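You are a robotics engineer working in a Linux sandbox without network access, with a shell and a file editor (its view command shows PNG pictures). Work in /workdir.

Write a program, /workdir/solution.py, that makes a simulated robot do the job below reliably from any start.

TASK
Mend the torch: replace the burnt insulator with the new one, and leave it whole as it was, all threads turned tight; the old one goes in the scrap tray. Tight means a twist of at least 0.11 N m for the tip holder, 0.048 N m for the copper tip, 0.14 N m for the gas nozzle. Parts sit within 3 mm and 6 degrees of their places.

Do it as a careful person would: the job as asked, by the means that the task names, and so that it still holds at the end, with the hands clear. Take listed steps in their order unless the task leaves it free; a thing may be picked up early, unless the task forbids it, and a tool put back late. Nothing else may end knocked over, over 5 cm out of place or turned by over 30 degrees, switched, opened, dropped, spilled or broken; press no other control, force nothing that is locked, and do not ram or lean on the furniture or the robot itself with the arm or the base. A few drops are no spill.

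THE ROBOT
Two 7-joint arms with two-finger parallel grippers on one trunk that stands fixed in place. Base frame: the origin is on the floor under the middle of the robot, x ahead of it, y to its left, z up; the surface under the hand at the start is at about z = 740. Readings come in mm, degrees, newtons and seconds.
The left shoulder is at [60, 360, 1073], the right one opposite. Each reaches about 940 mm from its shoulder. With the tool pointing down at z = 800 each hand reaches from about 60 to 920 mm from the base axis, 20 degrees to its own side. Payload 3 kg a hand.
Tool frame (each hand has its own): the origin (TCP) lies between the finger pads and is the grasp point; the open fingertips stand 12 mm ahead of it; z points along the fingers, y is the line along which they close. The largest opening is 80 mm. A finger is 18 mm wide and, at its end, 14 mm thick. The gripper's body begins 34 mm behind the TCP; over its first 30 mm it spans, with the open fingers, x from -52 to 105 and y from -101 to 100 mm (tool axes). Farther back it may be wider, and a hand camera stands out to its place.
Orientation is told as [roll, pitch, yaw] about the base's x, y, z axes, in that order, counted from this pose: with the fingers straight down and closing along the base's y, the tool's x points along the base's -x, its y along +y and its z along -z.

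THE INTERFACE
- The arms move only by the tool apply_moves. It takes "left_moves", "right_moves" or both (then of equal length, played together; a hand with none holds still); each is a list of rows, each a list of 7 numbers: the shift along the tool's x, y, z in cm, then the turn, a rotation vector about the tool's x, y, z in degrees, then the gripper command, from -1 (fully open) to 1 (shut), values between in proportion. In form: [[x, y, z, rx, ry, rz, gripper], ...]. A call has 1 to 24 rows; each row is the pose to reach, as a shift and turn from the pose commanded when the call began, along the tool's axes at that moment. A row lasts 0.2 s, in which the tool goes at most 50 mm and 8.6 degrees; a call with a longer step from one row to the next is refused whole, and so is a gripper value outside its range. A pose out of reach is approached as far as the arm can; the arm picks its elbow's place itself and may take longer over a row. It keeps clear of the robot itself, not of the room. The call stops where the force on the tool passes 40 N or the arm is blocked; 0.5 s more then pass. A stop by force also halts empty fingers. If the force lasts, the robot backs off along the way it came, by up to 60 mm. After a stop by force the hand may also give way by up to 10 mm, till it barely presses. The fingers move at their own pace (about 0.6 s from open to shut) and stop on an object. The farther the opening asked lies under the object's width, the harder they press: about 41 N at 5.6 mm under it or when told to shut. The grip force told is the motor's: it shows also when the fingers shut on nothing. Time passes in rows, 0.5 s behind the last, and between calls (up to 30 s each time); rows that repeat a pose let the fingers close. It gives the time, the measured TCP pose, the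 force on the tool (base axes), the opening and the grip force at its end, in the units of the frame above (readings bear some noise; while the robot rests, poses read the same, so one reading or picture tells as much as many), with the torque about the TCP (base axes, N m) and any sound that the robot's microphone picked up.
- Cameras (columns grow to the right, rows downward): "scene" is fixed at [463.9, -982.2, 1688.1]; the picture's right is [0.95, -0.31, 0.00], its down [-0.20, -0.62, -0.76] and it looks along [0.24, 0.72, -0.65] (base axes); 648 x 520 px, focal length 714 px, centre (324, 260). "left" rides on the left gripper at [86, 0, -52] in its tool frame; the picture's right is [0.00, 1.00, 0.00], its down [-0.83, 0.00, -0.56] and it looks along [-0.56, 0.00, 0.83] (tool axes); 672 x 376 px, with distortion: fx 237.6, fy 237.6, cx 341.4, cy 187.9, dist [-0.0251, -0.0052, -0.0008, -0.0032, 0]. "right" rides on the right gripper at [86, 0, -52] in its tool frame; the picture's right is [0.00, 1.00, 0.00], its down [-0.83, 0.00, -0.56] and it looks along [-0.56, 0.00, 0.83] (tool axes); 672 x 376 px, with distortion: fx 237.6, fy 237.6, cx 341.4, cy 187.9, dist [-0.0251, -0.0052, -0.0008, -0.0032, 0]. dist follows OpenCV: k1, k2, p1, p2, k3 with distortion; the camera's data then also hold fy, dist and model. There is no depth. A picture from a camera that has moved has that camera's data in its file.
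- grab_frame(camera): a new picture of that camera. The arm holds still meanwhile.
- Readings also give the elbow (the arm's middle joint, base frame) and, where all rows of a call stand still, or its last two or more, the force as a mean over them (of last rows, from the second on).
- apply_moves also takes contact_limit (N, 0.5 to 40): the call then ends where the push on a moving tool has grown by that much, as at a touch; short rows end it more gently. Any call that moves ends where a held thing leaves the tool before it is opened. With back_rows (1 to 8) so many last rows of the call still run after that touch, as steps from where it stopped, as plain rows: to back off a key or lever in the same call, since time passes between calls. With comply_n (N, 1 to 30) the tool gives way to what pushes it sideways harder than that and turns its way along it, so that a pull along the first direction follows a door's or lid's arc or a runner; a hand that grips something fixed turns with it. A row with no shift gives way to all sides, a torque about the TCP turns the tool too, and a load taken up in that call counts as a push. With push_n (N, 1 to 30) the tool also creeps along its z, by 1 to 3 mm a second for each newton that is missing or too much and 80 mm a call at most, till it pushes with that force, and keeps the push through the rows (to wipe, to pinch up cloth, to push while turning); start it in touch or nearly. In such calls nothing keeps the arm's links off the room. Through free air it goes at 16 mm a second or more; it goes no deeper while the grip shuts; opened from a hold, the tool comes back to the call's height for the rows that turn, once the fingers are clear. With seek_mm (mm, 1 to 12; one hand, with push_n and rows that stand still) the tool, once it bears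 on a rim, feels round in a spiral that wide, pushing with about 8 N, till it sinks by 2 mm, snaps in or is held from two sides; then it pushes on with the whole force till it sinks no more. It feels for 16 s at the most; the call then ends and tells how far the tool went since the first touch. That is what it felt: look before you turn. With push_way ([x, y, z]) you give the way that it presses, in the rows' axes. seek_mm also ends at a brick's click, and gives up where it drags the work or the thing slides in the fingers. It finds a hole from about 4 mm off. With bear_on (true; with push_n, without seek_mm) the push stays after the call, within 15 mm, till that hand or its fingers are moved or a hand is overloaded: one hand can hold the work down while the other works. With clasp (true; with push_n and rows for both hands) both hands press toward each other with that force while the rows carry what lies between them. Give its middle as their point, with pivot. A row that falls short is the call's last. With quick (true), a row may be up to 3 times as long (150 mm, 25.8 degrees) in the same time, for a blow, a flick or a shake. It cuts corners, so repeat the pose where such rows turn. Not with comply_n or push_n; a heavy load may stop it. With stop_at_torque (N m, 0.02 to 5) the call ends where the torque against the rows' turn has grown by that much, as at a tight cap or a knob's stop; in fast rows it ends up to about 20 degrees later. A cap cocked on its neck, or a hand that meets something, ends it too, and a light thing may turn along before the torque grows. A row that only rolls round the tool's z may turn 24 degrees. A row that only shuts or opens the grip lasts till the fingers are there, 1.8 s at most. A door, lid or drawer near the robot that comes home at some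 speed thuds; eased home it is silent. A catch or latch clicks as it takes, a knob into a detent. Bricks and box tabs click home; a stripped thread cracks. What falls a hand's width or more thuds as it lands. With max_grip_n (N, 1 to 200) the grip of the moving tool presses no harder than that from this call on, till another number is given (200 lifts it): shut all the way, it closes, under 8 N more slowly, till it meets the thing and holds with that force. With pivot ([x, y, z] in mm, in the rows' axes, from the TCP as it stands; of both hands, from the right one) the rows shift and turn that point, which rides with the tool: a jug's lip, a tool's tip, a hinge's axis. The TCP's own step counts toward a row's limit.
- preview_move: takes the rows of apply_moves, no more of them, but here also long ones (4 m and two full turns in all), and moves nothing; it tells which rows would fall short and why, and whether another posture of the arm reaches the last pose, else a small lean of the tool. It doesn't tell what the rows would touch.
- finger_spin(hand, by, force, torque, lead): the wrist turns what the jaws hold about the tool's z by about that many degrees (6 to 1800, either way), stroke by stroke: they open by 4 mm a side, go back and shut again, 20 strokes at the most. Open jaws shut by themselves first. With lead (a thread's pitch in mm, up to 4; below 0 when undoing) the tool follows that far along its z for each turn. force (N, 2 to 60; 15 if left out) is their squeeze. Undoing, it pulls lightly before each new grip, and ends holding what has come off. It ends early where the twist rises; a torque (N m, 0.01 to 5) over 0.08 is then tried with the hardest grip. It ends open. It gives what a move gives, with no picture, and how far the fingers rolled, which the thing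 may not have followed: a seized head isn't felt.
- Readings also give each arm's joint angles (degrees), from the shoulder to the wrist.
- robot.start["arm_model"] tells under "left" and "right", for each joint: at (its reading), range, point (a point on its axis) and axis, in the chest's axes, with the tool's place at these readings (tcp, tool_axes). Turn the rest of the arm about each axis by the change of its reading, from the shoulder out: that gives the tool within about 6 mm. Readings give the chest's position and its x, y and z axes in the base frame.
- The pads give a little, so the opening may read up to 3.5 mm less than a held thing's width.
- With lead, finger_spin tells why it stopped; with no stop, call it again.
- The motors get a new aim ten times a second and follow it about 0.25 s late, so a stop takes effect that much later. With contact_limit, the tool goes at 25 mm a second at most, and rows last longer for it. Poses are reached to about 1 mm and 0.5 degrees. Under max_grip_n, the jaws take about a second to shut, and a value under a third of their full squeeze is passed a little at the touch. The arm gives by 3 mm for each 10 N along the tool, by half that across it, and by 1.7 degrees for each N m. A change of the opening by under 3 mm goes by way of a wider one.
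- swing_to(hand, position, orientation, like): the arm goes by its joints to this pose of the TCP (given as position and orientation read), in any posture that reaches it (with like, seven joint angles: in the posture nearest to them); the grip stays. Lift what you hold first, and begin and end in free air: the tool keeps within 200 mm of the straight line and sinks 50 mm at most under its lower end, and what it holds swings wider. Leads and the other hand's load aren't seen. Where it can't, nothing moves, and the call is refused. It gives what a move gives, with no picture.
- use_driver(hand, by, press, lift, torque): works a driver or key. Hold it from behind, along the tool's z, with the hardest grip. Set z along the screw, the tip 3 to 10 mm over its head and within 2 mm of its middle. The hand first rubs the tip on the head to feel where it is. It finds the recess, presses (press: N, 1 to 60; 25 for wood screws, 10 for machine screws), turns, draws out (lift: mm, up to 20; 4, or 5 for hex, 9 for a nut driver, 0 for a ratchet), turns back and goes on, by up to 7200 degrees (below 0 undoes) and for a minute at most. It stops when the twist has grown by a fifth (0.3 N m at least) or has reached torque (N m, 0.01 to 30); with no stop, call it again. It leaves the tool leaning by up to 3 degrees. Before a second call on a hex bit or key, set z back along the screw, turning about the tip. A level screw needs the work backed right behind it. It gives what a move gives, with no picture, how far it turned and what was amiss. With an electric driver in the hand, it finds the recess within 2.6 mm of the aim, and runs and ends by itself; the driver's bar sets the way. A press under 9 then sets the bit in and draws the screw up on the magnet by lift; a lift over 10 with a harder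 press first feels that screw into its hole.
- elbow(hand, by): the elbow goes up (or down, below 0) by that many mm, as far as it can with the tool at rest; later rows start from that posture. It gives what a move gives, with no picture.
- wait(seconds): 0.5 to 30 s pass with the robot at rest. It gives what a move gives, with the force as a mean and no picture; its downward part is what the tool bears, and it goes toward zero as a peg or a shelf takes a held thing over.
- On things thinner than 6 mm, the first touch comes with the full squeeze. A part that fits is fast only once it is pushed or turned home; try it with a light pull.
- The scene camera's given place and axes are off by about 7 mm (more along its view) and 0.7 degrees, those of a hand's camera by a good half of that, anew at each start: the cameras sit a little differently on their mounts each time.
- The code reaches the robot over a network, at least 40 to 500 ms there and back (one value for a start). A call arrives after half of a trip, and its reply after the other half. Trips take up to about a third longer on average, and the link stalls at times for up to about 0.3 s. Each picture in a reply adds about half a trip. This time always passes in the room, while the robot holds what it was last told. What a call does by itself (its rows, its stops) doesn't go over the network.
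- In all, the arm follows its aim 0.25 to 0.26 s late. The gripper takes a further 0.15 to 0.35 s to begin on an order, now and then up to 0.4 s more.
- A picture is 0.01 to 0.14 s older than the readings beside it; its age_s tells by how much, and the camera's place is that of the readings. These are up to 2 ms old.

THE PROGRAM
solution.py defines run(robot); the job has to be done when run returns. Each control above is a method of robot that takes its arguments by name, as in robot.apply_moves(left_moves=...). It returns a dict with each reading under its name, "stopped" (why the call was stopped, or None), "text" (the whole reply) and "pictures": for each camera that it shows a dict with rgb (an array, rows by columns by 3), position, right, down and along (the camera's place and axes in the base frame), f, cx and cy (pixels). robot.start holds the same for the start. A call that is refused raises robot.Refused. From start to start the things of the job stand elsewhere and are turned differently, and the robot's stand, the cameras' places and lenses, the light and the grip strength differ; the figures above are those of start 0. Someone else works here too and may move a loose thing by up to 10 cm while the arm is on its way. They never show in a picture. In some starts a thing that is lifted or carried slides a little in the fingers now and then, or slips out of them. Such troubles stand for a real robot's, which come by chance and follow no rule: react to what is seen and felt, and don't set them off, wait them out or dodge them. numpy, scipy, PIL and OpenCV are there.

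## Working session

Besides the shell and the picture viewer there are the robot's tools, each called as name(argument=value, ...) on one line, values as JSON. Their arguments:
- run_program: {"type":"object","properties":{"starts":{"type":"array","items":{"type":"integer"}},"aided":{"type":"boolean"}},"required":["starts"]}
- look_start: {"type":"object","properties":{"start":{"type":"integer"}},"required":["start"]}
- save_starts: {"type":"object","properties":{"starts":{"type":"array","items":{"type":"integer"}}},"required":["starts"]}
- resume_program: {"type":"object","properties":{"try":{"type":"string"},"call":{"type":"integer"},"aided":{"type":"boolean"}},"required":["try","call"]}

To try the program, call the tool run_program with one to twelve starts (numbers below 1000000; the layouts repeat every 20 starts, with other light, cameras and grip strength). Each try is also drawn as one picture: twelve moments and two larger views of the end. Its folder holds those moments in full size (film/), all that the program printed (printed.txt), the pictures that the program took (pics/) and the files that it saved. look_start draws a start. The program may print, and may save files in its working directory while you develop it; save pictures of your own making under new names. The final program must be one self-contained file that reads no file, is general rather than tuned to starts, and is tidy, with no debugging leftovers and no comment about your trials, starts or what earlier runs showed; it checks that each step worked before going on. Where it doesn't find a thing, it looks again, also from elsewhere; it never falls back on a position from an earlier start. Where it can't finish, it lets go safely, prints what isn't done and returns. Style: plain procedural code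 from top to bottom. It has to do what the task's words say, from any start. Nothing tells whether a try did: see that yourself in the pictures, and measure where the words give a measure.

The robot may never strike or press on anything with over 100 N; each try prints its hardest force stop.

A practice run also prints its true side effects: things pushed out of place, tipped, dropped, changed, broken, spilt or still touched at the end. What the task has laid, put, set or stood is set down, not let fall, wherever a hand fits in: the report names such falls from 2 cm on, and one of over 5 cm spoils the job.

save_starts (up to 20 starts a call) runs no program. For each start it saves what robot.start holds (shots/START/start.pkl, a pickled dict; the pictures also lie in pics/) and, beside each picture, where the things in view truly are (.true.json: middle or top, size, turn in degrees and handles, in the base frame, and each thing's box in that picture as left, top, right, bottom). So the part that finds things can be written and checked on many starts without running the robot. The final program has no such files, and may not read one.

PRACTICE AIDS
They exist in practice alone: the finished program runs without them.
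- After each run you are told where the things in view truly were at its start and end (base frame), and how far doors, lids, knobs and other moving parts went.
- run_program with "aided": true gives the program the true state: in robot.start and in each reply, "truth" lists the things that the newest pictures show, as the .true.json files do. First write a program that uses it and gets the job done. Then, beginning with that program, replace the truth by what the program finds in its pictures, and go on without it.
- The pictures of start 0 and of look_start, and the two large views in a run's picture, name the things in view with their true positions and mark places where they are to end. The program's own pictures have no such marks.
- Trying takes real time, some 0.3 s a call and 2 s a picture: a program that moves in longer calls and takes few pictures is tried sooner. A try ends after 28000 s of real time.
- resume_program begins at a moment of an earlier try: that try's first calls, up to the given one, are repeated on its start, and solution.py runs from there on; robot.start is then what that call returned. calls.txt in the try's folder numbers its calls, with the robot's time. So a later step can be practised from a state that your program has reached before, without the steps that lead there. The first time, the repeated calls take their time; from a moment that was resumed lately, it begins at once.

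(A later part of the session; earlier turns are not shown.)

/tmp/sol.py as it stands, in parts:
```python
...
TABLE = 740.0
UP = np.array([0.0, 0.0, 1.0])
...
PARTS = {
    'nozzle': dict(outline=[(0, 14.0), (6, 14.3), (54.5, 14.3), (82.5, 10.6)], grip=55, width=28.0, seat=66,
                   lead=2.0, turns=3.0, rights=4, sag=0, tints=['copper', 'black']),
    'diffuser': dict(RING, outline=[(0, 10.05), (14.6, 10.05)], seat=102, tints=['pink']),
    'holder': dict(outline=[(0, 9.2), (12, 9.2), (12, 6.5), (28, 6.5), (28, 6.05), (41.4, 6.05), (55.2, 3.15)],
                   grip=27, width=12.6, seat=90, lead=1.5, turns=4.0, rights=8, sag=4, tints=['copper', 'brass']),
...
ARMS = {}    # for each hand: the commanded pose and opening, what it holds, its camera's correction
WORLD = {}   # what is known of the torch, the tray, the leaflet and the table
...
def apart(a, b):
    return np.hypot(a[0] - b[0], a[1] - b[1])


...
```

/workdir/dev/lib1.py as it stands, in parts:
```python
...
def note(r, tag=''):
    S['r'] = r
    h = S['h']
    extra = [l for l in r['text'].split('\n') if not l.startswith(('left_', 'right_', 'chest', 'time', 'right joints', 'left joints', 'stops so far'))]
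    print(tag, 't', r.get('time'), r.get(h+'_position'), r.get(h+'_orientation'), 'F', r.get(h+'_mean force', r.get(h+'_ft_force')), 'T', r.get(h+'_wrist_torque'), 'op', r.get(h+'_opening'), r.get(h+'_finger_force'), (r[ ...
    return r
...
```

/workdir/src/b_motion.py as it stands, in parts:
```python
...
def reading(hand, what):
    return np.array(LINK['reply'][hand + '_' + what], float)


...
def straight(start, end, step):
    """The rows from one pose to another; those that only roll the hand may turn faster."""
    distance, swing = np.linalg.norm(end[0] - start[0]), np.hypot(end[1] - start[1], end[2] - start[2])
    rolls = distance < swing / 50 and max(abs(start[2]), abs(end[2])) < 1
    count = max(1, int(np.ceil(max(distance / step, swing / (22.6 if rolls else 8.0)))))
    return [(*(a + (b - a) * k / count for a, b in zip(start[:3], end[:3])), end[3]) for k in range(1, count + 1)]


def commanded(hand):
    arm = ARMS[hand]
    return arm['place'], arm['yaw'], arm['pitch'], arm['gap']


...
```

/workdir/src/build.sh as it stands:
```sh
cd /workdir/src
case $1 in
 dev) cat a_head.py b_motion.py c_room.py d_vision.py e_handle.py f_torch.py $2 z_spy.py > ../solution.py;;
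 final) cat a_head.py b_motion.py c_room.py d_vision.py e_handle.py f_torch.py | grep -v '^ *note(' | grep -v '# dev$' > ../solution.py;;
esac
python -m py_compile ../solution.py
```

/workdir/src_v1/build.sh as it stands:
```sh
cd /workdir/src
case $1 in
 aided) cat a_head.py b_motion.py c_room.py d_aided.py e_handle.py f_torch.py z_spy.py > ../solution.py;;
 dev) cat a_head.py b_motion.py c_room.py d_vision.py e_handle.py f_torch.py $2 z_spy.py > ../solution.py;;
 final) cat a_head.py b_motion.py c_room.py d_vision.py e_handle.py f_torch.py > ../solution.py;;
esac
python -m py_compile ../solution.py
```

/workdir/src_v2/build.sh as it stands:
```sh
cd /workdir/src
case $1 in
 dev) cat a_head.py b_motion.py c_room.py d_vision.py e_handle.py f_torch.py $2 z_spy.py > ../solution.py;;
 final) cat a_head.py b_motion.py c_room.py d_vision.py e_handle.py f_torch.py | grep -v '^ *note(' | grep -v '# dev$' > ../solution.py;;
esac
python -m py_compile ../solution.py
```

```bash
cd /workdir && ls runs/027_start40 && for r in runs/027_*; do echo "== $r"; grep -n "^   #" $r/log.txt | grep -v "tray\|card score\|calibrate\|overview\|survey\|touch\| axis" | cut -c1-110 | awk -F'#' '{printf "%s |", $2} END{print ""}' | fold -w 220; done
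```

```text
calls.txt
film
film.png
log.txt
pics
printed.txt
shots.pkl
solution.py
== runs/027_start40
 PLAN {'burnt insulator': (1, 2), 'new insulator': (1, 4)} | find new insulator [ 675.7 -246.6  745.8] 0.92 | nozzle off at 0.0 | find nozzle [ 590.  -102.   781.2] 0.88 | find diffuser [570.   60.  747.3] 0.96 | holder 
off at -0.5 | find holder [ 530.  -250.   767.6] 0.92 | TEST DROP burnt insulator (1, 2) [759.6 -99.3 871.1] | Trouble: the burnt insulator slipped from the fingers | find burnt insulator [766.   59.  745.8] 0.85 |   lyi
ng? [766.   57.  750.1] 130 0.94 | find new insulator [ 673.1 -246.   745.8] 0.93 | TEST DROP new insulator (1, 4) [759.8 -98.6 881.1] | Trouble: the new insulator slipped from the fingers | find new insulator [ 771.9 -1
14.3  745.8] 0.52 |   lying? [ 771.9 -114.3  745.8] None 0.52 | find new insulator [587.9 185.7 745.8] 0.93 | find new insulator [583.  180.7 745.8] 0.56 |   lying? [587.  178.7 750.1] 20 0.95 | MOVED new insulator [-7.9
 -8.1 10.1] | find new insulator [589.1 180.6 745.8] 0.62 |   lying? [587.1 178.6 750.1] 20 0.96 | find new insulator [ 620.  -380.   745.8] 0.9 | find new insulator [ 620.8 -371.9  745.8] 0.59 |   lying? [ 620.8 -375.9 
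 750.1] 80 0.97 | MOVED new insulator [-0.  -1.8 10.1] | find new insulator [ 616.7 -373.7  745.8] 0.58 |   lying? [ 620.7 -375.7  750.1] 80 0.93 | find new insulator [ 626.  -370.   745.8] 0.96 | find new insulator [ 62
5.3 -370.1  745.8] 0.95 | new insulator high by 0.0 | find holder [ 530.8 -249.2  767.6] 0.91 | holder high by 0.2 | holder turned 1464.45978712416 | find diffuser [570.5  60.1 747.3] 0.94 | diffuser high by 14.9 | diffu
ser after seek -0.1 | find nozzle [591.4 -99.8 781.2] 0.88 |   lying? [591.4 -99.8 781.2] None 0.88 | nozzle high by -0.3 | nozzle turned 1064.45978712416 | The torch is mended. |
== runs/027_start41
 PLAN {'diffuser': (2, 3), 'holder': (1, 3), 'burnt insulator': (1, 3), 'new insulator': (1, 4)} | find new insulator [844.7  -0.6 745.8] 0.9 | nozzle off at 0.0 | find nozzle [ 628.  -262.   781.2] 0.97 | find diffuser 
[ 530.  -102.   747.3] 0.95 | holder off at -0.5 | TEST DROP holder (1, 3) [ 810.1 -100.4  931.6] | Trouble: the holder slipped from the fingers | holder off at -0.5 | find holder [590.  112.  767.6] 0.92 | TEST DROP bur
nt insulator (1, 3) [ 809.5 -100.8  891.1] | Trouble: the burnt insulator slipped from the fingers | find burnt insulator [718.  -58.  745.8] 1.0 | find new insulator [840.8   0.8 745.8] 0.91 | TEST DROP new insulator (1
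, 4) [ 717.2 -365.5  888.7] | Trouble: the new insulator slipped from the fingers | find new insulator [ 717.8 -366.5  745.8] 0.71 |   lying? [ 717.8 -366.5  745.8] None 0.71 | find new insulator [ 717.1 -366.1  745.8] 0
.95 | new insulator high by 0.1 | find holder [590.5 111.1 767.6] 0.91 | holder high by 0.3 | holder turned 1458.3114123031835 | find diffuser [ 529.8 -101.6  747.3] 0.95 | TEST DROP diffuser (2, 3) [ 530.2 -103.4  947.1
] | Trouble: the diffuser slipped from the fingers | find diffuser [ 532.  -103.4  747.3] 0.89 | find diffuser [ 529.5 -102.9  747.3] 0.94 | SLID diffuser [ 0.3 -1.3  2.2] 1 pic 321 | diffuser high by 17.7 | diffuser aft
er seek 2.1 | find nozzle [ 629.8 -261.2  781.2] 0.95 | nozzle high by 0.2 | nozzle turned 1069.2114123031834 | The torch is mended. |
== runs/027_start42
 PLAN {'nozzle': (1, 3), 'diffuser': (2, 4), 'holder': (2, 4), 'burnt insulator': (1, 3)} | find new insulator [ 536.6 -207.3  745.8] 0.93 | nozzle off at 0.0 | SLID nozzle [-0.6 -0.2  3.3] 0 pic 49 | TEST DROP nozzle (1
, 3) [ 760.8  -99.9 1004.6] | Trouble: the nozzle slipped from the fingers | nozzle off at -0.5 | find nozzle [520.   20.  781.2] 0.95 | find diffuser [ 602.  -330.   747.3] 0.95 | holder off at -0.5 | find holder [ 430.
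  -108.   767.6] 0.94 | TEST DROP burnt insulator (1, 3) [ 759.9 -101.1  891.3] | Trouble: the burnt insulator slipped from the fingers | find burnt insulator [682.  -78.  745.8] 0.98 | find new insulator [ 535.3 -205.6 
 745.8] 0.94 | new insulator high by -0.3 | find holder [ 430.1 -108.9  767.6] 0.9 | TEST DROP holder (2, 4) [761.7 -98.3 928.8] | Trouble: the holder slipped from the fingers | holder off at -0.5 | Trouble: the holder d
oes not come off | holder off at -0.5 | holder high by 1.1 | holder turned 1451.0673214125013 | find diffuser [ 601.5 -329.9  747.3] 0.95 | TEST DROP diffuser (2, 4) [760.  -99.9 946. ] | Trouble: the diffuser slipped fr
om the fingers | diffuser high by 24.1 | diffuser after seek 0.3 | find nozzle [520.9  21.2 781.2] 0.87 |   lying? [520.9  21.2 781.2] None 0.87 | nozzle high by 0.1 | nozzle turned 1071.5673214125013 | The torch is mend
ed. |
== runs/027_start43
 PLAN {'nozzle': (2, 4), 'diffuser': (1, 2), 'holder': (1, 4), 'burnt insulator': (1, 2), 'new insulator | find new insulator [865.3  38.4 745.8] 0.92 | nozzle off at 0.0 | find nozzle [ 638.  -252.   781.2] 0.94 | TEST 
DROP diffuser (1, 2) [ 809.5 -100.4  921.7] | Trouble: the diffuser slipped from the fingers | find diffuser [522.  -48.  747.3] 0.95 | holder off at -0.5 | TEST DROP holder (1, 4) [580.5 119.1 933.6] | Trouble: the hold
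er slipped from the fingers | find holder [582.5 121.4 767.6] 0.89 | TEST DROP burnt insulator (1, 2) [809.2 -99.3 871.5] | Trouble: the burnt insulator slipped from the fingers | find burnt insulator [706.  -58.  745.8]
 1.0 | find new insulator [864.5  36.4 745.8] 0.93 | TEST DROP new insulator (1, 3) [459.9  61.6 799.4] | Trouble: the new insulator slipped from the fingers | find new insulator [461.8  61.1 745.8] 0.89 | find new insul
ator [462.   61.  745.8] 0.96 | new insulator high by 18.9 | new insulator after seek -0.1 | find holder [580.1 121.9 767.6] 0.85 |   lying? [580.1 121.9 767.6] None 0.85 | holder high by 0.4 | holder turned 1463.2305554
900706 | find diffuser [521.6 -49.  747.3] 0.95 | diffuser high by 26.8 | diffuser after seek -0.1 | find nozzle [ 640.5 -250.7  781.2] 0.95 | TEST DROP nozzle (2, 4) [ 809.7 -100.7  998.5] | Trouble: the nozzle slipped 
from the fingers | nozzle off at -0.5 | nozzle high by 0.5 | nozzle turned 1071.2305554900706 | The torch is mended. |
== runs/027_start44
 PLAN {'nozzle': (1, 4), 'burnt insulator': (1, 3)} | find new insulator [795.6 -90.9 745.8] 0.88 | nozzle off at 0.0 | TEST DROP nozzle (1, 4) [ 559.7   -0.3 1004.4] | Trouble: the nozzle slipped from the fingers | find
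 nozzle [557.8   2.2 781.2] 0.85 |   lying? [557.8   2.2 781.2] None 0.85 | find diffuser [ 530.  -150.   747.3] 0.95 | holder off at -0.5 | find holder [ 552.  -288.   767.6] 0.93 | TEST DROP burnt insulator (1, 3) [709
.8 -50.2 893.1] | Trouble: the burnt insulator slipped from the fingers | find burnt insulator [741.   54.  745.8] 0.98 | find new insulator [795.2 -87.8 745.8] 0.92 | new insulator high by 0.0 | find holder [ 551.6 -289
.   767.6] 0.92 | holder high by 0.2 | holder turned 1448.6030063182168 | find diffuser [ 530.1 -149.4  747.3] 0.95 | diffuser high by 0.0 | find nozzle [557.6   0.6 781.2] 0.91 | nozzle high by 0.0 | nozzle turned 1072.
303006318217 | The torch is mended. |
== runs/027_start45
 PLAN {'nozzle': (1, 4), 'diffuser': (1, 3), 'holder': (2, 3), 'burnt insulator': (1, 3), 'new insulator | find new insulator [833.1 -78.1 745.8] 0.88 | nozzle off at 0.0 | TEST DROP nozzle (1, 4) [ 579.7  -70.2 1003.9] 
| Trouble: the nozzle slipped from the fingers | find nozzle [593.8 -72.2 781.2] 0.26 |   lying? [621.8 -84.2 754.3] 342 0.81 | TEST DROP diffuser (1, 3) [760.8  -0.2 936.4] | Trouble: the diffuser slipped from the finge
rs | find diffuser [ 590.  -230.   747.3] 0.96 | holder off at -0.5 | find holder [460.    0.  767.6] 0.93 | TEST DROP burnt insulator (1, 3) [759.8  -1.2 891.4] | Trouble: the burnt insulator slipped from the fingers | 
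find burnt insulator [653.  105.  745.8] 0.99 | find new insulator [831.9 -80.3 745.8] 0.97 | TEST DROP new insulator (1, 2) [832.2 -79.6 779.1] | Trouble: the new insulator slipped from the fingers | find new insulator 
[832.  -80.  745.8] 0.96 | find new insulator [832.  -79.9 745.8] 0.96 | find new insulator [ 460.  -150.   745.8] 0.95 | find new insulator [ 460.  -150.3  745.8] 0.95 | new insulator high by 17.6 | new insulator after 
seek 0.1 | find holder [460.6  -0.3 767.6] 0.9 | TEST DROP holder (2, 3) [459.   -0.9 927.7] | Trouble: the holder slipped from the fingers | find holder [462.1   1.5 767.6] 0.92 | find holder [459.6  -0.7 767.6] 0.88 | 
  lying? [459.6  -0.7 767.6] None 0.88 | MOVED holder [-3.8 -3.6  0. ] | find holder [459.7  -0.3 767.6] 0.9 | holder high by -0.1 | holder turned 1447.0015881256381 | find diffuser [ 589.  -230.3  747.3] 0.95 | diffuser
 high by -0.3 | find nozzle [592.2 -76.4 781.2] 0.28 |   lying? [620.2 -84.4 754.3] 342 0.9 | find nozzle [576.  -78.  781.2] 0.45 |   lying? [ 588.  -110.   754.3] 291 0.86 | find nozzle [ 588.8 -101.6  781.2] 0.2 |   l
ying? [ 588.8 -111.6  754.3] 291 0.88 | find nozzle [580.  -70.  781.2] 0.95 | find nozzle [581.  -68.9 781.2] 0.9 | nozzle high by -0.1 | nozzle turned 1067.201588125638 | The torch is mended. |
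```

```bash
cd /workdir && awk '/TEST DROP holder/{f=1} f{print; n++} n>48{exit}' runs/027_start42/log.txt | cut -c1-200; for r in runs/027_*; do echo $r settle $(grep -c settle $r/log.txt); grep -h "SLID\|STRAYED\|REGRIP\|MISSED\|REFUSED" $r/log.txt; done
```

```text
   # TEST DROP holder (2, 4) [761.7 -98.3 928.8]
185 401 r travel<hover<slide_on [761.5, -98.0, 928.6] [-0.1, 0.2, 110.2] F[0.3, -0.1, 0.1] T0.01 op18.7/0  
186 403 r travel<hover<slide_on [761.5, -98.3, 928.4] [-0.1, 0.2, 110.2] F[-0.2, -0.2, -0.7] T0.03 op0.0/0  
   # Trouble: the holder slipped from the fingers
187 404 r set_gap<regroup [761.5, -98.3, 928.4] [-0.1, 0.2, 110.2] F[0.0, 0.0, -0.5] T0.01 op14.0/0  
188 408 r travel<reach_onto_torch<find_dropped [760.5, -100.4, 920.0] [0.2, -0.1, 20.3] F[1.8, -0.9, 0.0] T0.02 op29.1/0  
189 411 r reach_onto_torch<find_dropped<regroup [759.0, -100.6, 863.9] [0.2, -0.1, 20.6] F[0.4, -0.2, 0.5] T-0.02 op29.1/0  
190 413 r set_gap<find_dropped<regroup [759.0, -100.5, 864.1] [0.0, -0.1, 20.3] F[-1.5, 1.9, 1.6] T-0.02 op12.1/26  
191 414 r set_gap<leave_torch<find_dropped [759.1, -101.0, 862.9] [0.0, -0.1, 20.3] F[0.1, -0.2, 0.3] T0.01 op27.2/0  
192 416 r leave_torch<find_dropped<regroup [759.9, -100.8, 925.4] [0.0, -0.1, 20.3] F[0.0, 0.1, -0.5] T0.01 op27.2/0  
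193 419 r travel<reach_onto_torch<unscrew [759.7, -101.1, 919.7] [0.1, 0.0, -69.9] F[0.3, 0.1, 0.6] T0.00 op28.2/0  
194 422 r reach_onto_torch<unscrew<take_off [760.5, -100.4, 864.2] [0.1, 0.0, -69.6] F[0.1, 0.4, -0.3] T0.01 op28.2/0  
195 425 r regrip<unscrew<take_off [760.0, -100.5, 863.3] [0.1, 0.0, -69.7] F[-0.9, -0.5, 0.5] T0.03 op12.5/49  
196 427 r turn<unscrew<take_off [759.8, -100.0, 863.4] [0.0, -0.1, 110.4] F[-5.6, 0.2, 2.8] T-0.22 op12.5/49  
197 429 r comes_off<unscrew<take_off [760.5, -100.4, 867.7] [0.0, 0.0, 110.4] F[-0.1, 0.4, -0.3] T0.03 op12.3/49  
   # holder off at -0.5
198 431 r take_off<take<screw_on [760.3, -100.3, 886.5] [0.0, -0.1, 110.4] F[-0.1, 0.7, -1.1] T0.00 op11.0/49 row 7 : F changed by as much as was asked; the commanded pos 
199 432 r lower_until_touch<take_off<take [760.3, -100.1, 885.3] [0.0, -0.1, 110.4] F[0.0, -0.3, 1.1] T-0.01 op11.0/49 row 3 : F changed by as much as was asked; the commanded pos 
   # Trouble: the holder does not come off
200 433 r set_gap<regroup [760.3, -100.1, 885.3] [0.0, -0.1, 110.4] F[-0.1, -0.3, 0.6] T0.00 op25.2/0  
201 436 r regroup [760.4, -100.4, 946.0] [0.0, -0.1, 110.4] F[0.3, 1.0, -0.5] T-0.01 op25.2/0  
202 442 r travel<reach_onto_torch<unscrew [760.6, -99.9, 920.6] [-0.1, 0.1, -69.7] F[0.7, 0.2, -0.3] T-0.03 op28.8/0  
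203 445 r reach_onto_torch<unscrew<take_off [759.5, -100.5, 863.8] [-0.1, 0.1, -69.7] F[0.2, 0.2, -0.8] T-0.01 op28.8/0  
204 447 r regrip<unscrew<take_off [759.6, -100.5, 864.0] [-0.1, 0.1, -69.7] F[0.0, 0.4, -0.4] T-0.04 op12.1/49  
205 450 r turn<unscrew<take_off [760.2, -100.3, 864.0] [0.0, 0.0, 110.6] F[-0.9, 0.5, 0.9] T-0.02 op12.1/49  
206 451 r comes_off<unscrew<take_off [760.2, -100.4, 868.0] [0.0, 0.0, 110.5] F[0.2, 0.4, -0.4] T0.00 op12.1/49  
   # holder off at -0.5
207 454 r take_off<take<screw_on [760.2, -100.7, 916.3] [0.1, 0.0, 110.5] F[-0.4, -0.1, -1.0] T-0.01 op12.1/50  
208 PIC right take_off<take<screw_on | nins [760, -101, 824] y125 t0; thol [760, -101, 902] y-66 t0; ctip [761, -101, 928] y-65 t0; gnoz [520, 21, 781] y-157 t0; bins [678, -78, 750] y-128 t0; stra [6
209 455 r travel<hover<slide_on [760.3, -100.8, 925.4] [0.0, 0.0, 110.5] F[-0.1, -1.1, -0.8] T0.02 op12.1/49  
210 PIC right slide_on<screw_on | nins [760, -101, 824] y125 t0; thol [760, -101, 911] y-66 t0; ctip [760, -101, 937] y-65 t0; gnoz [520, 21, 781] y-157 t0; bins [678, -78, 750] y-128 t0; stra [676, -
211 459 r slide_on<screw_on [760.2, -100.6, 869.1] [0.0, 0.0, 110.5] F[0.6, -0.3, -0.3] T-0.02 op12.1/49  
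212 461 r lower_until_touch<slide_on<screw_on [759.9, -100.1, 864.1] [0.0, 0.0, 110.5] F[-1.0, -0.4, -1.1] T0.01 op12.1/49 row 4 : F changed by as much as was asked; the commanded pos 
   # holder high by 1.1
213 PIC right slide_on<screw_on | nins [760, -101, 824] y125 t0; thol [760, -100, 850] y-66 t0; ctip [760, -100, 876] y-66 t0; gnoz [520, 21, 781] y-157 t0; bins [678, -78, 750] y-128 t0; stra [676, -
214 464 r screw_on [760.1, -100.4, 863.4] [0.0, 0.0, -69.1] F[-1.3, -0.5, 0.4] T0.03 op12.1/49  
215 465 r comes_off<screw_on [760.0, -100.5, 863.4] [0.0, 0.0, -69.6] F[3.3, 1.6, -9.2] T0.00 op12.1/49  
216 466 r comes_off<screw_on [760.0, -100.4, 863.4] [0.0, 0.0, -69.6] F[-0.9, 0.1, -1.3] T0.02 op12.1/49  
217 470 r regrip<screw_on [760.1, -100.5, 862.9] [0.2, 0.0, 110.4] F[-3.3, -1.5, -0.3] T0.03 op12.2/49  
218 472 r turn<screw_on [759.8, -100.0, 862.2] [0.0, 0.0, -70.1] F[-3.7, -1.1, 0.0] T-0.08 op12.2/49  
219 477 r regrip<screw_on [759.9, -100.2, 861.7] [0.1, 0.0, 110.3] F[-2.2, 0.2, 1.5] T0.00 op12.2/49  
220 479 r turn<screw_on [759.9, -100.1, 860.9] [0.2, -0.1, -69.7] F[0.1, -0.1, 1.0] T-0.03 op12.2/48  
221 484 r regrip<screw_on [760.0, -100.3, 861.3] [-0.1, 0.2, 110.4] F[-1.2, -0.6, 0.3] T0.01 op12.2/50  
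222 486 r turn<screw_on [759.8, -99.8, 860.5] [0.0, 0.2, -69.5] F[-0.8, 0.1, -1.0] T-0.01 op12.2/50  
223 490 r regrip<screw_on [759.8, -99.6, 860.2] [-0.1, 0.2, 110.5] F[-0.3, 0.3, -0.5] T0.06 op12.2/49  
224 492 r turn<screw_on [760.2, -100.6, 859.6] [0.0, 0.1, -70.0] F[-0.6, -0.1, -0.1] T-0.03 op12.2/48  
225 497 r regrip<screw_on [760.0, -100.2, 859.9] [0.0, 0.1, 110.3] F[3.4, 1.9, 0.3] T-0.01 op12.2/49  
226 499 r turn<screw_on [760.0, -100.1, 859.0] [0.1, 0.0, -70.0] F[-0.8, -0.7, 0.2] T-0.02 op12.2/49  
227 503 r regrip<screw_on [760.0, -100.3, 858.0] [-0.2, -0.2, 110.5] F[-0.4, -0.9, 0.8] T0.02 op12.2/49  
runs/027_start40 settle 16
runs/027_start41 settle 18
   # SLID diffuser [ 0.3 -1.3  2.2] 1 pic 321
runs/027_start42 settle 7
   # SLID nozzle [-0.6 -0.2  3.3] 0 pic 49
runs/027_start43 settle 26
runs/027_start44 settle 0
runs/027_start45 settle 13
```

View /workdir/runs/027_start40/film.png

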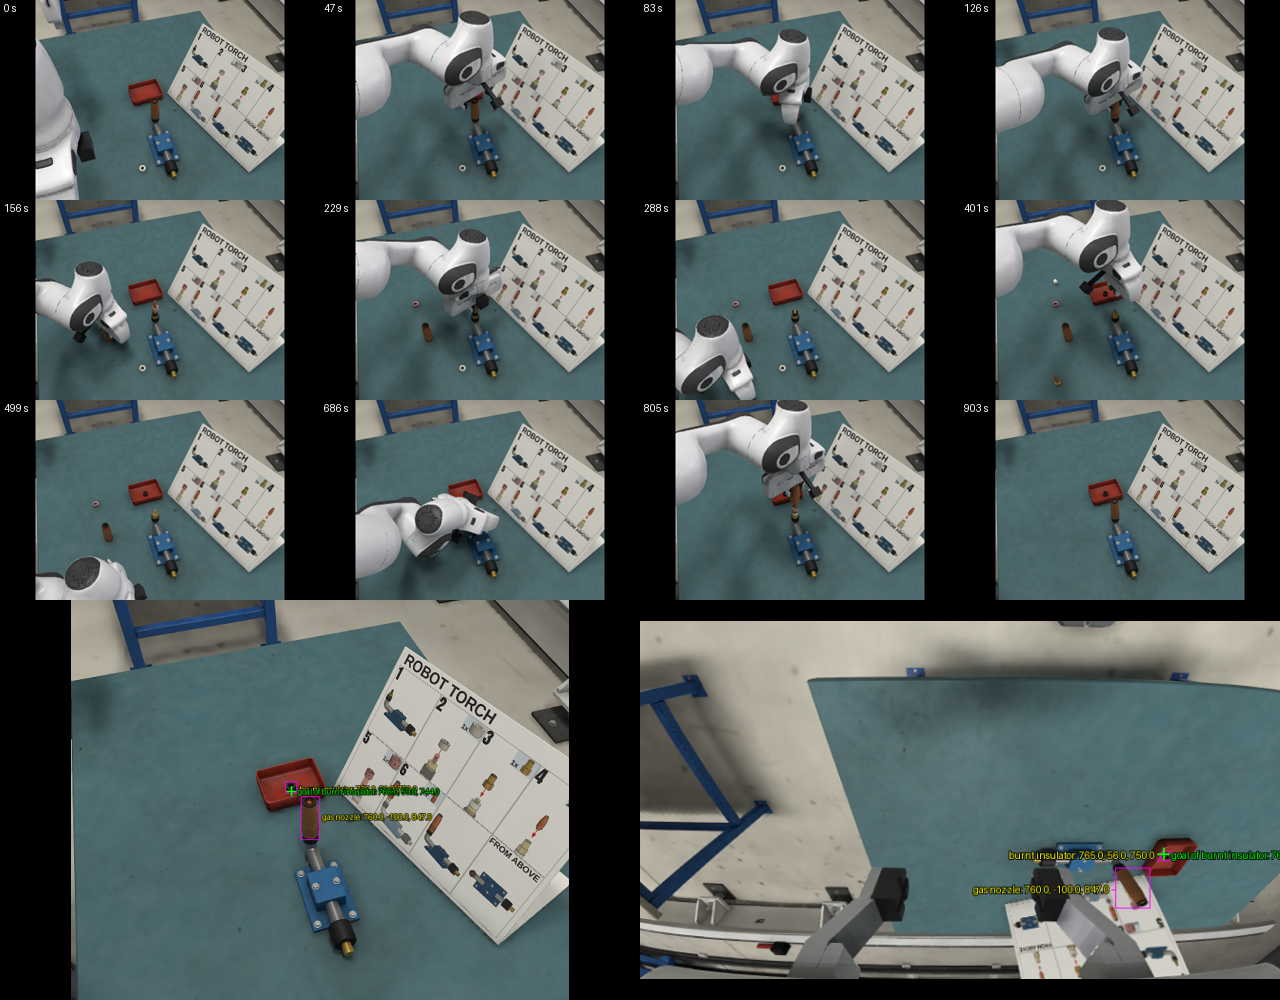

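```bash
cd /workdir/src && cat > x_drop2.py <<'EOF'


# ---------------------------------------------------------------- dev: test of the recovery, by opening the tilted fingers
_send, _run0 = send, run
_PLAN = {}
def send(hand, way, **options):
    load = ARMS[hand]['load']
    if load and way[-1][3] == 0 and load['name'] in _PLAN:
        name, place = load['name'], ARMS[hand]['place']
        if apart(place, WORLD['axis']) > 60 and place[2] > TABLE + 95:
            pitch = _PLAN.pop(name)
            note('TEST DROP', name, pitch, reading(hand, 'position'))
            pose = commanded(hand)
            tilted = (place + 30 * UP, pose[1], pitch, 0)
            _send(hand, straight(pose, tilted, 20))
            _send(hand, [(*tilted[:3], PARTS[name]['width'] + 6)] * 2)
            _send(hand, [(*tilted[:3], 0)] * 4)
    return _send(hand, way, **options)
def run(robot):
    rng = np.random.default_rng(int(robot.start['pictures']['scene']['rgb'].sum()))
    for name in PARTS:
        if name == 'holder' or rng.random() < 0.6:
            _PLAN[name] = float(rng.uniform(25, 55))
    note('PLAN', _PLAN)
    _run0(robot)
EOF
bash build.sh dev x_drop2.py
```

```text
(no output)
```

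run_program(starts=[46,47,48,49,50,51,52,53], aided=true)

```text
start 46: the program ran to its end; ended at 566 s after 302 calls; force stops 0; side effects: none; picture: runs/028_start46/film.png
truly, at the start (base frame, mm): new insulator middle [567.0, -151.0, 746.0], turned 29.0 degrees; gas nozzle middle [710.0, 0.0, 847.0], turned -90.0 degrees; scrap top [708.0, 74.0, 744.0], turned -166.0 degrees; scrap tray middle [708.0, 74.0, 755.0], turned -166.0 degrees
truly, at the end (base frame, mm): new insulator middle [710.0, 0.0, 824.0], turned 76.0 degrees; gas diffuser middle [419.0, 120.0, 747.0], turned -62.0 degrees; tip holder middle [766.0, -312.0, 748.0], turned -8.0 degrees; copper tip middle [764.0, -338.0, 746.0], turned -8.0 degrees; gas nozzle middle [521.0, -1.0, 781.0], turned -164.0 degrees; burnt insulator middle [709.0, 70.0, 750.0], turned -170.0 degrees; scrap top [708.0, 74.0, 744.0], turned -166.0 degrees
POT REFUSED [ 490. -410.  740.] (np.float64(-3.149053533305505), array([ 481.6, -435.4,  757.4]), np.float64(-106.63251461513846), np.float64(45.0))
Trouble: there is no room to put the holder down
SPOT REFUSED [ 640. -460.  740.] (np.float64(-3.149053533305505), array([ 630.2, -484.9,  757.4]), np.float64(-109.78240703180728), np.float64(45.0))
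SPOT REFUSED [590. -80. 740.] None
SPOT REFUSED [ 770. -470.  740.] (np.float64(-3.149053533305505), array([ 760.6, -495. ,  757.4]), np.float64(-108.8067926944353), np.float64(45.0))
SPOT REFUSED [ 700. -480.  740.] (np.float64(-3.149053533305505), array([ 689.8, -504.7,  757.4]), np.float64(-110.61965527615513), np.float64(45.0))
SPOT REFUSED [350.  20. 740.] (np.float64(-3.149053533305505), array([358.7,  45.3, 757.4]), np.float64(72.65065095535941), np.float64(45.0))
Trouble: there is no room to put the holder down
SPOT REFUSED [ 590. -470.  740.] (np.float64(-3.149053533305505), array([ 579.4, -494.5,  757.4]), np.float64(-111.72511201516508), np.float64(45.0))
SPOT REFUSED [ 520. -450.  740.] (np.float64(-3.149053533305505), array([ 509.6, -474.6,  757.4]), np.float64(-111.07020257793936), np.float64(45.0))
SPOT REFUSED [ 440. -420.  740.] (np.float64(-3.149053533305505), array([ 430.5, -445. ,  757.4]), np.float64(-108.9726266148964), np.float64(45.0))
SPOT REFUSED [ 470. -460.  740.] (np.float64(-3.149053533305505), array([ 458.5, -484.1,  757.4]), np.float64(-113.7069610040798), np.float64(45.0))
SPOT REFUSED [ 510. -110.  740.] (np.float64(-3.149053533305505), array([ 517.9, -135.5,  757.4]), np.float64(-70.94539590092285), np.float64(45.0))
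Trouble: there is no room to put the holder down
SPOT REFUSED [ 550. -500.  740.] (np.float64(-3.149053533305505), array([ 537.6, -523.7,  757.4]), np.float64(-115.94539590092285), np.float64(45.0))
SPOT REFUSED [400.  10. 740.] (np.float64(-3.149053533305505), array([392.8,  35.7, 757.4]), np.float64(107.41950921665634), np.float64(45.0))
SPOT REFUSED [ 600. -230.  740.] (np.float64(-3.149053533305505), array([ 600.8, -256.7,  757.4]), np.float64(-86.46414363086575), np.float64(45.0))
SPOT REFUSED [ 770. -300.  740.] (np.float64(-3.149053533305505), array([ 766.8, -326.5,  757.4]), np.float64(-95.16958004171006), np.float64(45.0))
SPOT REFUSED [610. -30. 740.] None
Trouble: there is no room to put the holder down
Not done: screw the tip holder on; tighten the tip holder; tighten the copper tip; put the gas diffuser on; screw the gas nozzle on; tighten the gas nozzle

start 47: the program ran to its end; ended at 291 s after 112 calls; force stops 0; side effects: tn nozzle on the floor; picture: runs/028_start47/film.png
truly, at the start (base frame, mm): new insulator middle [794.0, 43.0, 746.0], turned -142.0 degrees; gas nozzle middle [710.0, 50.0, 847.0], turned -90.0 degrees; scrap top [662.0, 165.0, 744.0], turned -118.0 degrees; scrap tray middle [662.0, 165.0, 755.0], turned -118.0 degrees
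truly, at the end (base frame, mm): new insulator middle [794.0, 43.0, 746.0], turned -142.0 degrees; gas diffuser middle [710.0, 50.0, 849.0], turned -90.0 degrees; tip holder middle [710.0, 50.0, 844.0], turned -90.0 degrees; copper tip middle [710.0, 50.0, 870.0], turned -90.0 degrees; burnt insulator middle [710.0, 50.0, 824.0], turned -90.0 degrees; scrap top [662.0, 165.0, 744.0], turned -118.0 degrees
PLAN {'nozzle': 30.896124848859195, 'diffuser': 29.56537850650747, 'holder': 52.64565844270528}
TEST DROP nozzle 30.896124848859195 [ 531.5   10.6 1004.3]
Trouble: the nozzle slipped from the fingers
Trouble: the nozzle is not to be seen
Trouble: the nozzle is not to be seen
Trouble: the nozzle is not to be seen
Trouble: the nozzle is not to be seen
Not done: take the gas nozzle off; take the gas diffuser off; take the tip holder off; put the burnt insulator in the scrap tray; put the new insulator on; screw the tip holder on; tighten the tip holder; tighten the copper tip; put the gas diffuser on; screw the gas nozzle on; tighten the gas nozzle

start 48: the program ran to its end; ended at 484 s after 260 calls; force stops 0; side effects: tn burnt was dropped, not set down; picture: runs/028_start48/film.png
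truly, at the start (base frame, mm): new insulator middle [669.0, -237.0, 746.0], turned 54.0 degrees; gas nozzle middle [760.0, -100.0, 847.0], turned -90.0 degrees; scrap top [681.0, 12.0, 744.0], turned -153.0 degrees; scrap tray middle [681.0, 12.0, 755.0], turned -153.0 degrees
truly, at the end (base frame, mm): new insulator middle [761.0, -100.0, 824.0], turned 63.0 degrees; gas diffuser middle [549.0, -149.0, 747.0], turned -81.0 degrees; tip holder middle [659.0, -490.0, 748.0], turned 153.0 degrees; copper tip middle [648.0, -513.0, 746.0], turned 153.0 degrees; gas nozzle middle [798.0, 9.0, 755.0], turned -61.0 degrees; burnt insulator middle [682.0, 13.0, 750.0], turned -94.0 degrees; scrap top [681.0, 12.0, 744.0], turned -153.0 degrees
rray([ 496.8, -356.5,  758.3]), np.float64(-96.09950625761812), np.float64(45.0))
Trouble: there is no room to put the holder down
SLID holder [-0.7  0.1  2.6] 0 pic 232
SPOT REFUSED [420. -20. 740.] (np.float64(-2.2497209857347116), array([434.4, -42.5, 758.3]), np.float64(-56.63657704161671), np.float64(45.0))
SLID holder [-1.4 -0.8  2.8] 0 pic 234
SPOT REFUSED [ 410. -120.  740.] (np.float64(-2.2497209857347116), array([ 420.7, -144.5,  758.3]), np.float64(-65.56101069119637), np.float64(45.0))
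SLID holder [-1.8 -0.6  3. ] 0 pic 236
SPOT REFUSED [ 720. -450.  740.] (np.float64(-2.2497209857347116), array([ 711.5, -475.3,  758.3]), np.float64(-107.76516601842533), np.float64(45.0))
SLID holder [-1.7 -0.   2.5] 0 pic 238
SPOT REFUSED [ 420. -210.  740.] (np.float64(-2.2497209857347116), array([ 425.5, -236.2,  758.3]), np.float64(-77.38013505195957), np.float64(45.0))
SLID holder [-1.2  0.2  2.3] -1 pic 240
SPOT REFUSED [ 770. -460.  740.] (np.float64(-2.2497209857347116), array([ 761.4, -485.3,  758.3]), np.float64(-108.01709307365533), np.float64(45.0))
Trouble: there is no room to put the holder down
SLID holder [-1.2 -0.4  2.4] 0 pic 243
SPOT REFUSED [430.  50. 740.] (np.float64(-2.2497209857347116), array([446.1,  28.7, 758.3]), np.float64(-52.06432655357882), np.float64(45.0))
SLID holder [-1.5 -0.2  2.1] 0 pic 245
SPOT REFUSED [ 620. -440.  740.] (np.float64(-2.2497209857347116), array([ 611.3, -465.3,  758.3]), np.float64(-108.13010235415598), np.float64(45.0))
SLID holder [-1.5 -0.4  3. ] 0 pic 247
SPOT REFUSED [ 520. -380.  740.] (np.float64(-2.2497209857347116), array([ 513.8, -406. ,  758.3]), np.float64(-102.48955292199915), np.float64(45.0))
SLID holder [-1.  -0.8  2.9] 0 pic 249
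SPOT REFUSED [ 450. -310.  740.] (np.float64(-2.2497209857347116), array([ 448.4, -336.7,  758.3]), np.float64(-92.69424046668917), np.float64(45.0))
SLID holder [-2.8 -0.4  5.1] -1 pic 251
SPOT REFUSED [450. 120. 740.] (np.float64(-2.2497209857347116), array([467.2,  99.6, 758.3]), np.float64(-49.093858886229505), np.float64(45.0))
Trouble: there is no room to put the holder down
SLID holder [-4.1 -0.6  4.6] -1 pic 254
SPOT REFUSED [ 680. -480.  740.] (np.float64(-2.2497209857347116), array([ 670.1, -504.8,  758.3]), np.float64(-110.95406264339833), np.float64(45.0))
Trouble: the holder slipped from the fingers
Not done: screw the tip holder on; tighten the tip holder; tighten the copper tip; put the gas diffuser on; screw the gas nozzle on; tighten the gas nozzle

start 49: the program ran to its end; ended at 339 s after 108 calls; force stops 0; side effects: none; picture: runs/028_start49/film.png
truly, at the start (base frame, mm): new insulator middle [829.0, -189.0, 746.0], turned 105.0 degrees; copper tip middle [760.0, 0.0, 870.0], turned -90.0 degrees; gas nozzle middle [760.0, 0.0, 847.0], turned -90.0 degrees; scrap top [669.0, 62.0, 744.0], turned 65.0 degrees; scrap tray middle [669.0, 62.0, 755.0], turned 65.0 degrees
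truly, at the end (base frame, mm): new insulator middle [829.0, -189.0, 746.0], turned 105.0 degrees; gas diffuser middle [760.0, 0.0, 849.0], turned -89.0 degrees; tip holder middle [760.0, 0.0, 844.0], turned -90.0 degrees; copper tip middle [760.0, 0.0, 870.0], turned -90.0 degrees; gas nozzle middle [684.0, 99.0, 769.0], turned 45.0 degrees; burnt insulator middle [760.0, 0.0, 824.0], turned -90.0 degrees; scrap top [667.0, 63.0, 744.0], turned 64.0 degrees
PLAN {'nozzle': 50.398627553559564, 'diffuser': 27.32687237493146, 'holder': 37.04486516016646, 'burnt insulator': 45.93593883811715, 'new insulator': 30.888189364334536}
TEST DROP nozzle 50.398627553559564 [ 580.2 -121.5 1001.6]
Trouble: the nozzle slipped from the fingers
Trouble: the nozzle is not to be seen
STRAYED [-1.6 -4.1 -0.9] [ -0.1   0.1 -15.4] (np.float64(-15.195314101038704), 0.0)
Trouble: the nozzle is not to be seen
STRAYED [2.1 4.6 1.3] [-0.1 -0.2 65.3] (np.float64(64.8046858989613), np.float64(0.0))
Trouble: the nozzle is not to be seen
Trouble: the nozzle is not to be seen
Not done: take the gas nozzle off; take the gas diffuser off; take the tip holder off; put the burnt insulator in the scrap tray; put the new insulator on; screw the tip holder on; tighten the tip holder; tighten the copper tip; put the gas diffuser on; screw the gas nozzle on; tighten the gas nozzle

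start 50: the program ran to its end; ended at 634 s after 337 calls; force stops 0; side effects: none; picture: runs/028_start50/film.png
truly, at the start (base frame, mm): new insulator middle [554.0, -133.0, 746.0], turned 167.0 degrees; gas nozzle middle [660.0, -50.0, 847.0], turned -90.0 degrees; scrap top [700.0, 24.0, 744.0], turned -6.0 degrees; scrap tray middle [700.0, 24.0, 755.0], turned -6.0 degrees
truly, at the end (base frame, mm): new insulator middle [660.0, -49.0, 824.0], turned 156.0 degrees; gas diffuser middle [500.0, 1.0, 747.0], turned -71.0 degrees; tip holder middle [440.0, 75.0, 748.0], turned 122.0 degrees; copper tip middle [462.0, 88.0, 746.0], turned 122.0 degrees; gas nozzle middle [667.0, 163.0, 755.0], turned 134.0 degrees; burnt insulator middle [701.0, 23.0, 750.0], turned -21.0 degrees
(np.float64(-3.125399415860784), array([ 670.5, -504.7,  757.4]), np.float64(-110.95406264339833), np.float64(45.0))
SPOT REFUSED [ 600. -480.  740.] (np.float64(-3.125399415860784), array([ 589.8, -504.4,  757.4]), np.float64(-112.52880770915151), np.float64(45.0))
SPOT REFUSED [ 550. -470.  740.] (np.float64(-3.125399415860784), array([ 539.8, -494.4,  757.4]), np.float64(-112.65255650055798), np.float64(45.0))
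SPOT REFUSED [ 500. -460.  740.] (np.float64(-3.125399415860784), array([ 489.7, -484.4,  757.4]), np.float64(-112.80426606528675), np.float64(45.0))
SPOT REFUSED [540. -80. 740.] (np.float64(-3.125399415860784), array([514. , -84.7, 757.4]), np.float64(190.25643716352926), np.float64(45.0))
Trouble: there is no room to put the holder down
SPOT REFUSED [ 530. -200.  740.] (np.float64(-3.125399415860784), array([ 517.3, -176.8,  757.4]), np.float64(118.79988515865266), np.float64(45.0))
SPOT REFUSED [460. -90. 740.] (np.float64(-3.125399415860784), array([ 470.7, -114.2,  757.4]), np.float64(-65.98065001017355), np.float64(45.0))
SLID holder [1.3 0.7 1.7] 1 pic 311
SPOT REFUSED [ 430. -450.  740.] (np.float64(-3.125399415860784), array([ 419.4, -474.2,  757.4]), np.float64(-113.67130713219584), np.float64(45.0))
SPOT REFUSED [550.  80. 740.] (np.float64(-3.125399415860784), array([536. , 102.5, 757.4]), np.float64(121.92254460057563), np.float64(45.0))
SPOT REFUSED [ 540. -250.  740.] (np.float64(-3.125399415860784), array([ 541.3, -276.4,  757.4]), np.float64(-87.09259132873416), np.float64(45.0))
Trouble: there is no room to put the holder down
SPOT REFUSED [ 770. -310.  740.] (np.float64(-3.125399415860784), array([ 767.2, -336.3,  757.4]), np.float64(-95.97173633351485), np.float64(45.0))
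SPOT REFUSED [ 460. -490.  740.] (np.float64(-3.125399415860784), array([ 447.6, -513.3,  757.4]), np.float64(-118.00416160591338), np.float64(45.0))
SPOT REFUSED [400. -20. 740.] (np.float64(-3.125399415860784), array([415.1, -41.7, 757.4]), np.float64(-55.0), np.float64(45.0))
SPOT REFUSED [570. -40. 740.] (np.float64(-3.125399415860784), array([547.6, -54. , 757.4]), np.float64(212.10625595511783), np.float64(45.0))
SPOT REFUSED [430.  70. 740.] (np.float64(-3.125399415860784), array([453.1,  82.9, 757.4]), np.float64(29.28915332881902), np.float64(45.0))
Trouble: there is no room to put the holder down
Not done: screw the tip holder on; tighten the tip holder; tighten the copper tip; put the gas diffuser on; screw the gas nozzle on; tighten the gas nozzle

start 51: the program ran to its end; ended at 498 s after 273 calls; force stops 0; side effects: none; picture: runs/028_start51/film.png
truly, at the start (base frame, mm): new insulator middle [669.0, -184.0, 746.0], turned 126.0 degrees; gas nozzle middle [760.0, -50.0, 847.0], turned -90.0 degrees; scrap top [733.0, 47.0, 744.0], turned 87.0 degrees; scrap tray middle [733.0, 47.0, 755.0], turned 87.0 degrees
truly, at the end (base frame, mm): new insulator middle [760.0, -49.0, 824.0], turned 54.0 degrees; gas diffuser middle [550.0, 91.0, 747.0], turned -66.0 degrees; tip holder middle [586.0, -243.0, 748.0], turned 34.0 degrees; copper tip middle [564.0, -257.0, 746.0], turned 31.0 degrees; gas nozzle middle [561.0, -69.0, 781.0], turned -161.0 degrees; burnt insulator middle [733.0, 46.0, 750.0], turned -127.0 degrees; scrap top [733.0, 47.0, 744.0], turned 87.0 degrees
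.3,  757.4]), np.float64(-107.81529354676688), np.float64(45.0))
SLID holder [-2.7  0.8  2.9] -2 pic 246
SPOT REFUSED [ 690. -470.  740.] (np.float64(-3.1457361237385157), array([ 681.3, -496. ,  757.4]), np.float64(-109.90418321297388), np.float64(45.0))
SLID holder [-2.1  0.6  1.9] -2 pic 248
SPOT REFUSED [ 520. -410.  740.] (np.float64(-3.1457361237385157), array([ 513. , -436.5,  757.4]), np.float64(-106.20344790169183), np.float64(45.0))
SLID holder [-2.3  0.4  2.3] -3 pic 250
SPOT REFUSED [ 640. -480.  740.] (np.float64(-3.1457361237385157), array([ 630.5, -505.7,  757.4]), np.float64(-111.6893691754392), np.float64(45.0))
Trouble: there is no room to put the holder down
SLID holder [-2.1 -0.1  2.6] -2 pic 252
SPOT REFUSED [ 470. -390.  740.] (np.float64(-3.1457361237385157), array([ 463.9, -416.7,  757.4]), np.float64(-104.18491612511842), np.float64(45.0))
SLID holder [-2.7  0.1  1.7] -2 pic 254
SPOT REFUSED [ 760. -500.  740.] (np.float64(-3.1457361237385157), array([ 750.7, -525.7,  757.4]), np.float64(-111.30993247402021), np.float64(45.0))
SLID holder [-2.2  0.7  2.5] -3 pic 256
SPOT REFUSED [ 590. -480.  740.] (np.float64(-3.1457361237385157), array([ 580. , -505.5,  757.4]), np.float64(-112.75753216087668), np.float64(45.0))
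SLID holder [-2.9  0.4  2.4] -3 pic 258
SPOT REFUSED [ 530. -460.  740.] (np.float64(-3.1457361237385157), array([ 520.4, -485.6,  757.4]), np.float64(-112.01147838636544), np.float64(45.0))
SLID holder [-3.9  0.4  3.6] -2 pic 260
SPOT REFUSED [ 640. -250.  740.] (np.float64(-3.1457361237385157), array([ 641. , -277.4,  757.4]), np.float64(-89.26110289909455), np.float64(45.0))
Trouble: there is no room to put the holder down
SLID holder [-3.2  0.1  3. ] -3 pic 262
SPOT REFUSED [ 480. -440.  740.] (np.float64(-3.1457361237385157), array([ 470.9, -465.8,  757.4]), np.float64(-110.7842978675626), np.float64(45.0))
SPOT REFUSED [ 650. -110.  740.] None
SLID holder [-3.2  0.2  3.2] -2 pic 264
SPOT REFUSED [ 490. -490.  740.] (np.float64(-3.1457361237385157), array([ 478.3, -514.7,  757.4]), np.float64(-116.82140989004083), np.float64(45.0))
SLID holder [-3.1  0.9  3.7] -2 pic 266
SPOT REFUSED [ 430. -450.  740.] (np.float64(-3.1457361237385157), array([ 419.6, -475.3,  757.4]), np.float64(-113.67130713219584), np.float64(45.0))
Trouble: the holder slipped from the fingers
Not done: screw the tip holder on; tighten the tip holder; tighten the copper tip; put the gas diffuser on; screw the gas nozzle on; tighten the gas nozzle

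start 52: the program ran to its end; ended at 258 s after 121 calls; force stops 0; side effects: tn burnt on the floor; tn burnt was dropped, not set down; picture: runs/028_start52/film.png
truly, at the start (base frame, mm): new insulator middle [576.0, 103.0, 746.0], turned -116.0 degrees; copper tip middle [610.0, 50.0, 870.0], turned -90.0 degrees; gas nozzle middle [610.0, 50.0, 847.0], turned -90.0 degrees; scrap top [452.0, 167.0, 744.0], turned 99.0 degrees; scrap tray middle [452.0, 167.0, 755.0], turned 99.0 degrees; leaflet middle [899.0, 61.0, 873.0], turned -97.0 degrees
truly, at the end (base frame, mm): new insulator middle [576.0, 103.0, 746.0], turned -116.0 degrees; gas diffuser middle [315.0, 1.0, 750.0], turned 68.0 degrees; tip holder middle [433.0, -79.0, 748.0], turned -146.0 degrees; copper tip middle [448.0, -99.0, 746.0], turned -146.0 degrees; gas nozzle middle [690.0, 190.0, 781.0], turned -169.0 degrees; scrap top [452.0, 167.0, 744.0], turned 99.0 degrees
PLAN {'diffuser': 43.835432640042114, 'holder': 29.198954517173522, 'burnt insulator': 38.41404643131155, 'new insulator': 34.95236770951926}
TEST DROP diffuser 43.835432640042114 [430.8 -38.9 936.7]
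Trouble: the diffuser slipped from the fingers
TEST DROP holder 29.198954517173522 [440.4 -59.4 932.6]
Trouble: the holder slipped from the fingers
TEST DROP burnt insulator 38.41404643131155 [455.4 165.3 892.8]
Trouble: the burnt insulator slipped from the fingers
Trouble: the burnt insulator is out of reach
Trouble: the burnt insulator is out of reach
Trouble: the burnt insulator is out of reach
Trouble: the burnt insulator is out of reach
Not done: put the burnt insulator in the scrap tray; put the new insulator on; screw the tip holder on; tighten the tip holder; tighten the copper tip; put the gas diffuser on; screw the gas nozzle on; tighten the gas nozzle

start 53: the program ran to its end; ended at 237 s after 123 calls; force stops 0; side effects: tn diffuser on the floor; picture: runs/028_start53/film.png
truly, at the start (base frame, mm): new insulator middle [737.0, -1.0, 746.0], turned -120.0 degrees; gas nozzle middle [710.0, -100.0, 847.0], turned -90.0 degrees; scrap top [553.0, -159.0, 744.0], turned -72.0 degrees; scrap tray middle [553.0, -159.0, 755.0], turned -72.0 degrees
truly, at the end (base frame, mm): new insulator middle [737.0, -1.0, 746.0], turned -120.0 degrees; gas diffuser middle [281.0, -123.0, 10.0], turned 180.0 degrees; tip holder middle [710.0, -100.0, 844.0], turned -90.0 degrees; copper tip middle [710.0, -100.0, 870.0], turned -90.0 degrees; gas nozzle middle [620.0, 68.0, 755.0], turned 132.0 degrees; burnt insulator middle [710.0, -100.0, 824.0], turned -90.0 degrees; scrap top [553.0, -159.0, 744.0], turned -72.0 degrees
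PLAN {'nozzle': 30.911043650621487, 'diffuser': 28.02990399629974, 'holder': 31.340024684828606, 'burnt insulator': 49.89212828729752}
TEST DROP nozzle 30.911043650621487 [ 599.4   49.8 1004.7]
Trouble: the nozzle slipped from the fingers
TEST DROP diffuser 28.02990399629974 [449.3  18.8 937.7]
Trouble: the diffuser slipped from the fingers
Trouble: the diffuser is not to be seen
Trouble: the diffuser is not to be seen
Trouble: the diffuser is not to be seen
Trouble: the diffuser is not to be seen
Not done: take the gas diffuser off; take the tip holder off; put the burnt insulator in the scrap tray; put the new insulator on; screw the tip holder on; tighten the tip holder; tighten the copper tip; put the gas diffuser on; screw the gas nozzle on; tighten the gas nozzle
```

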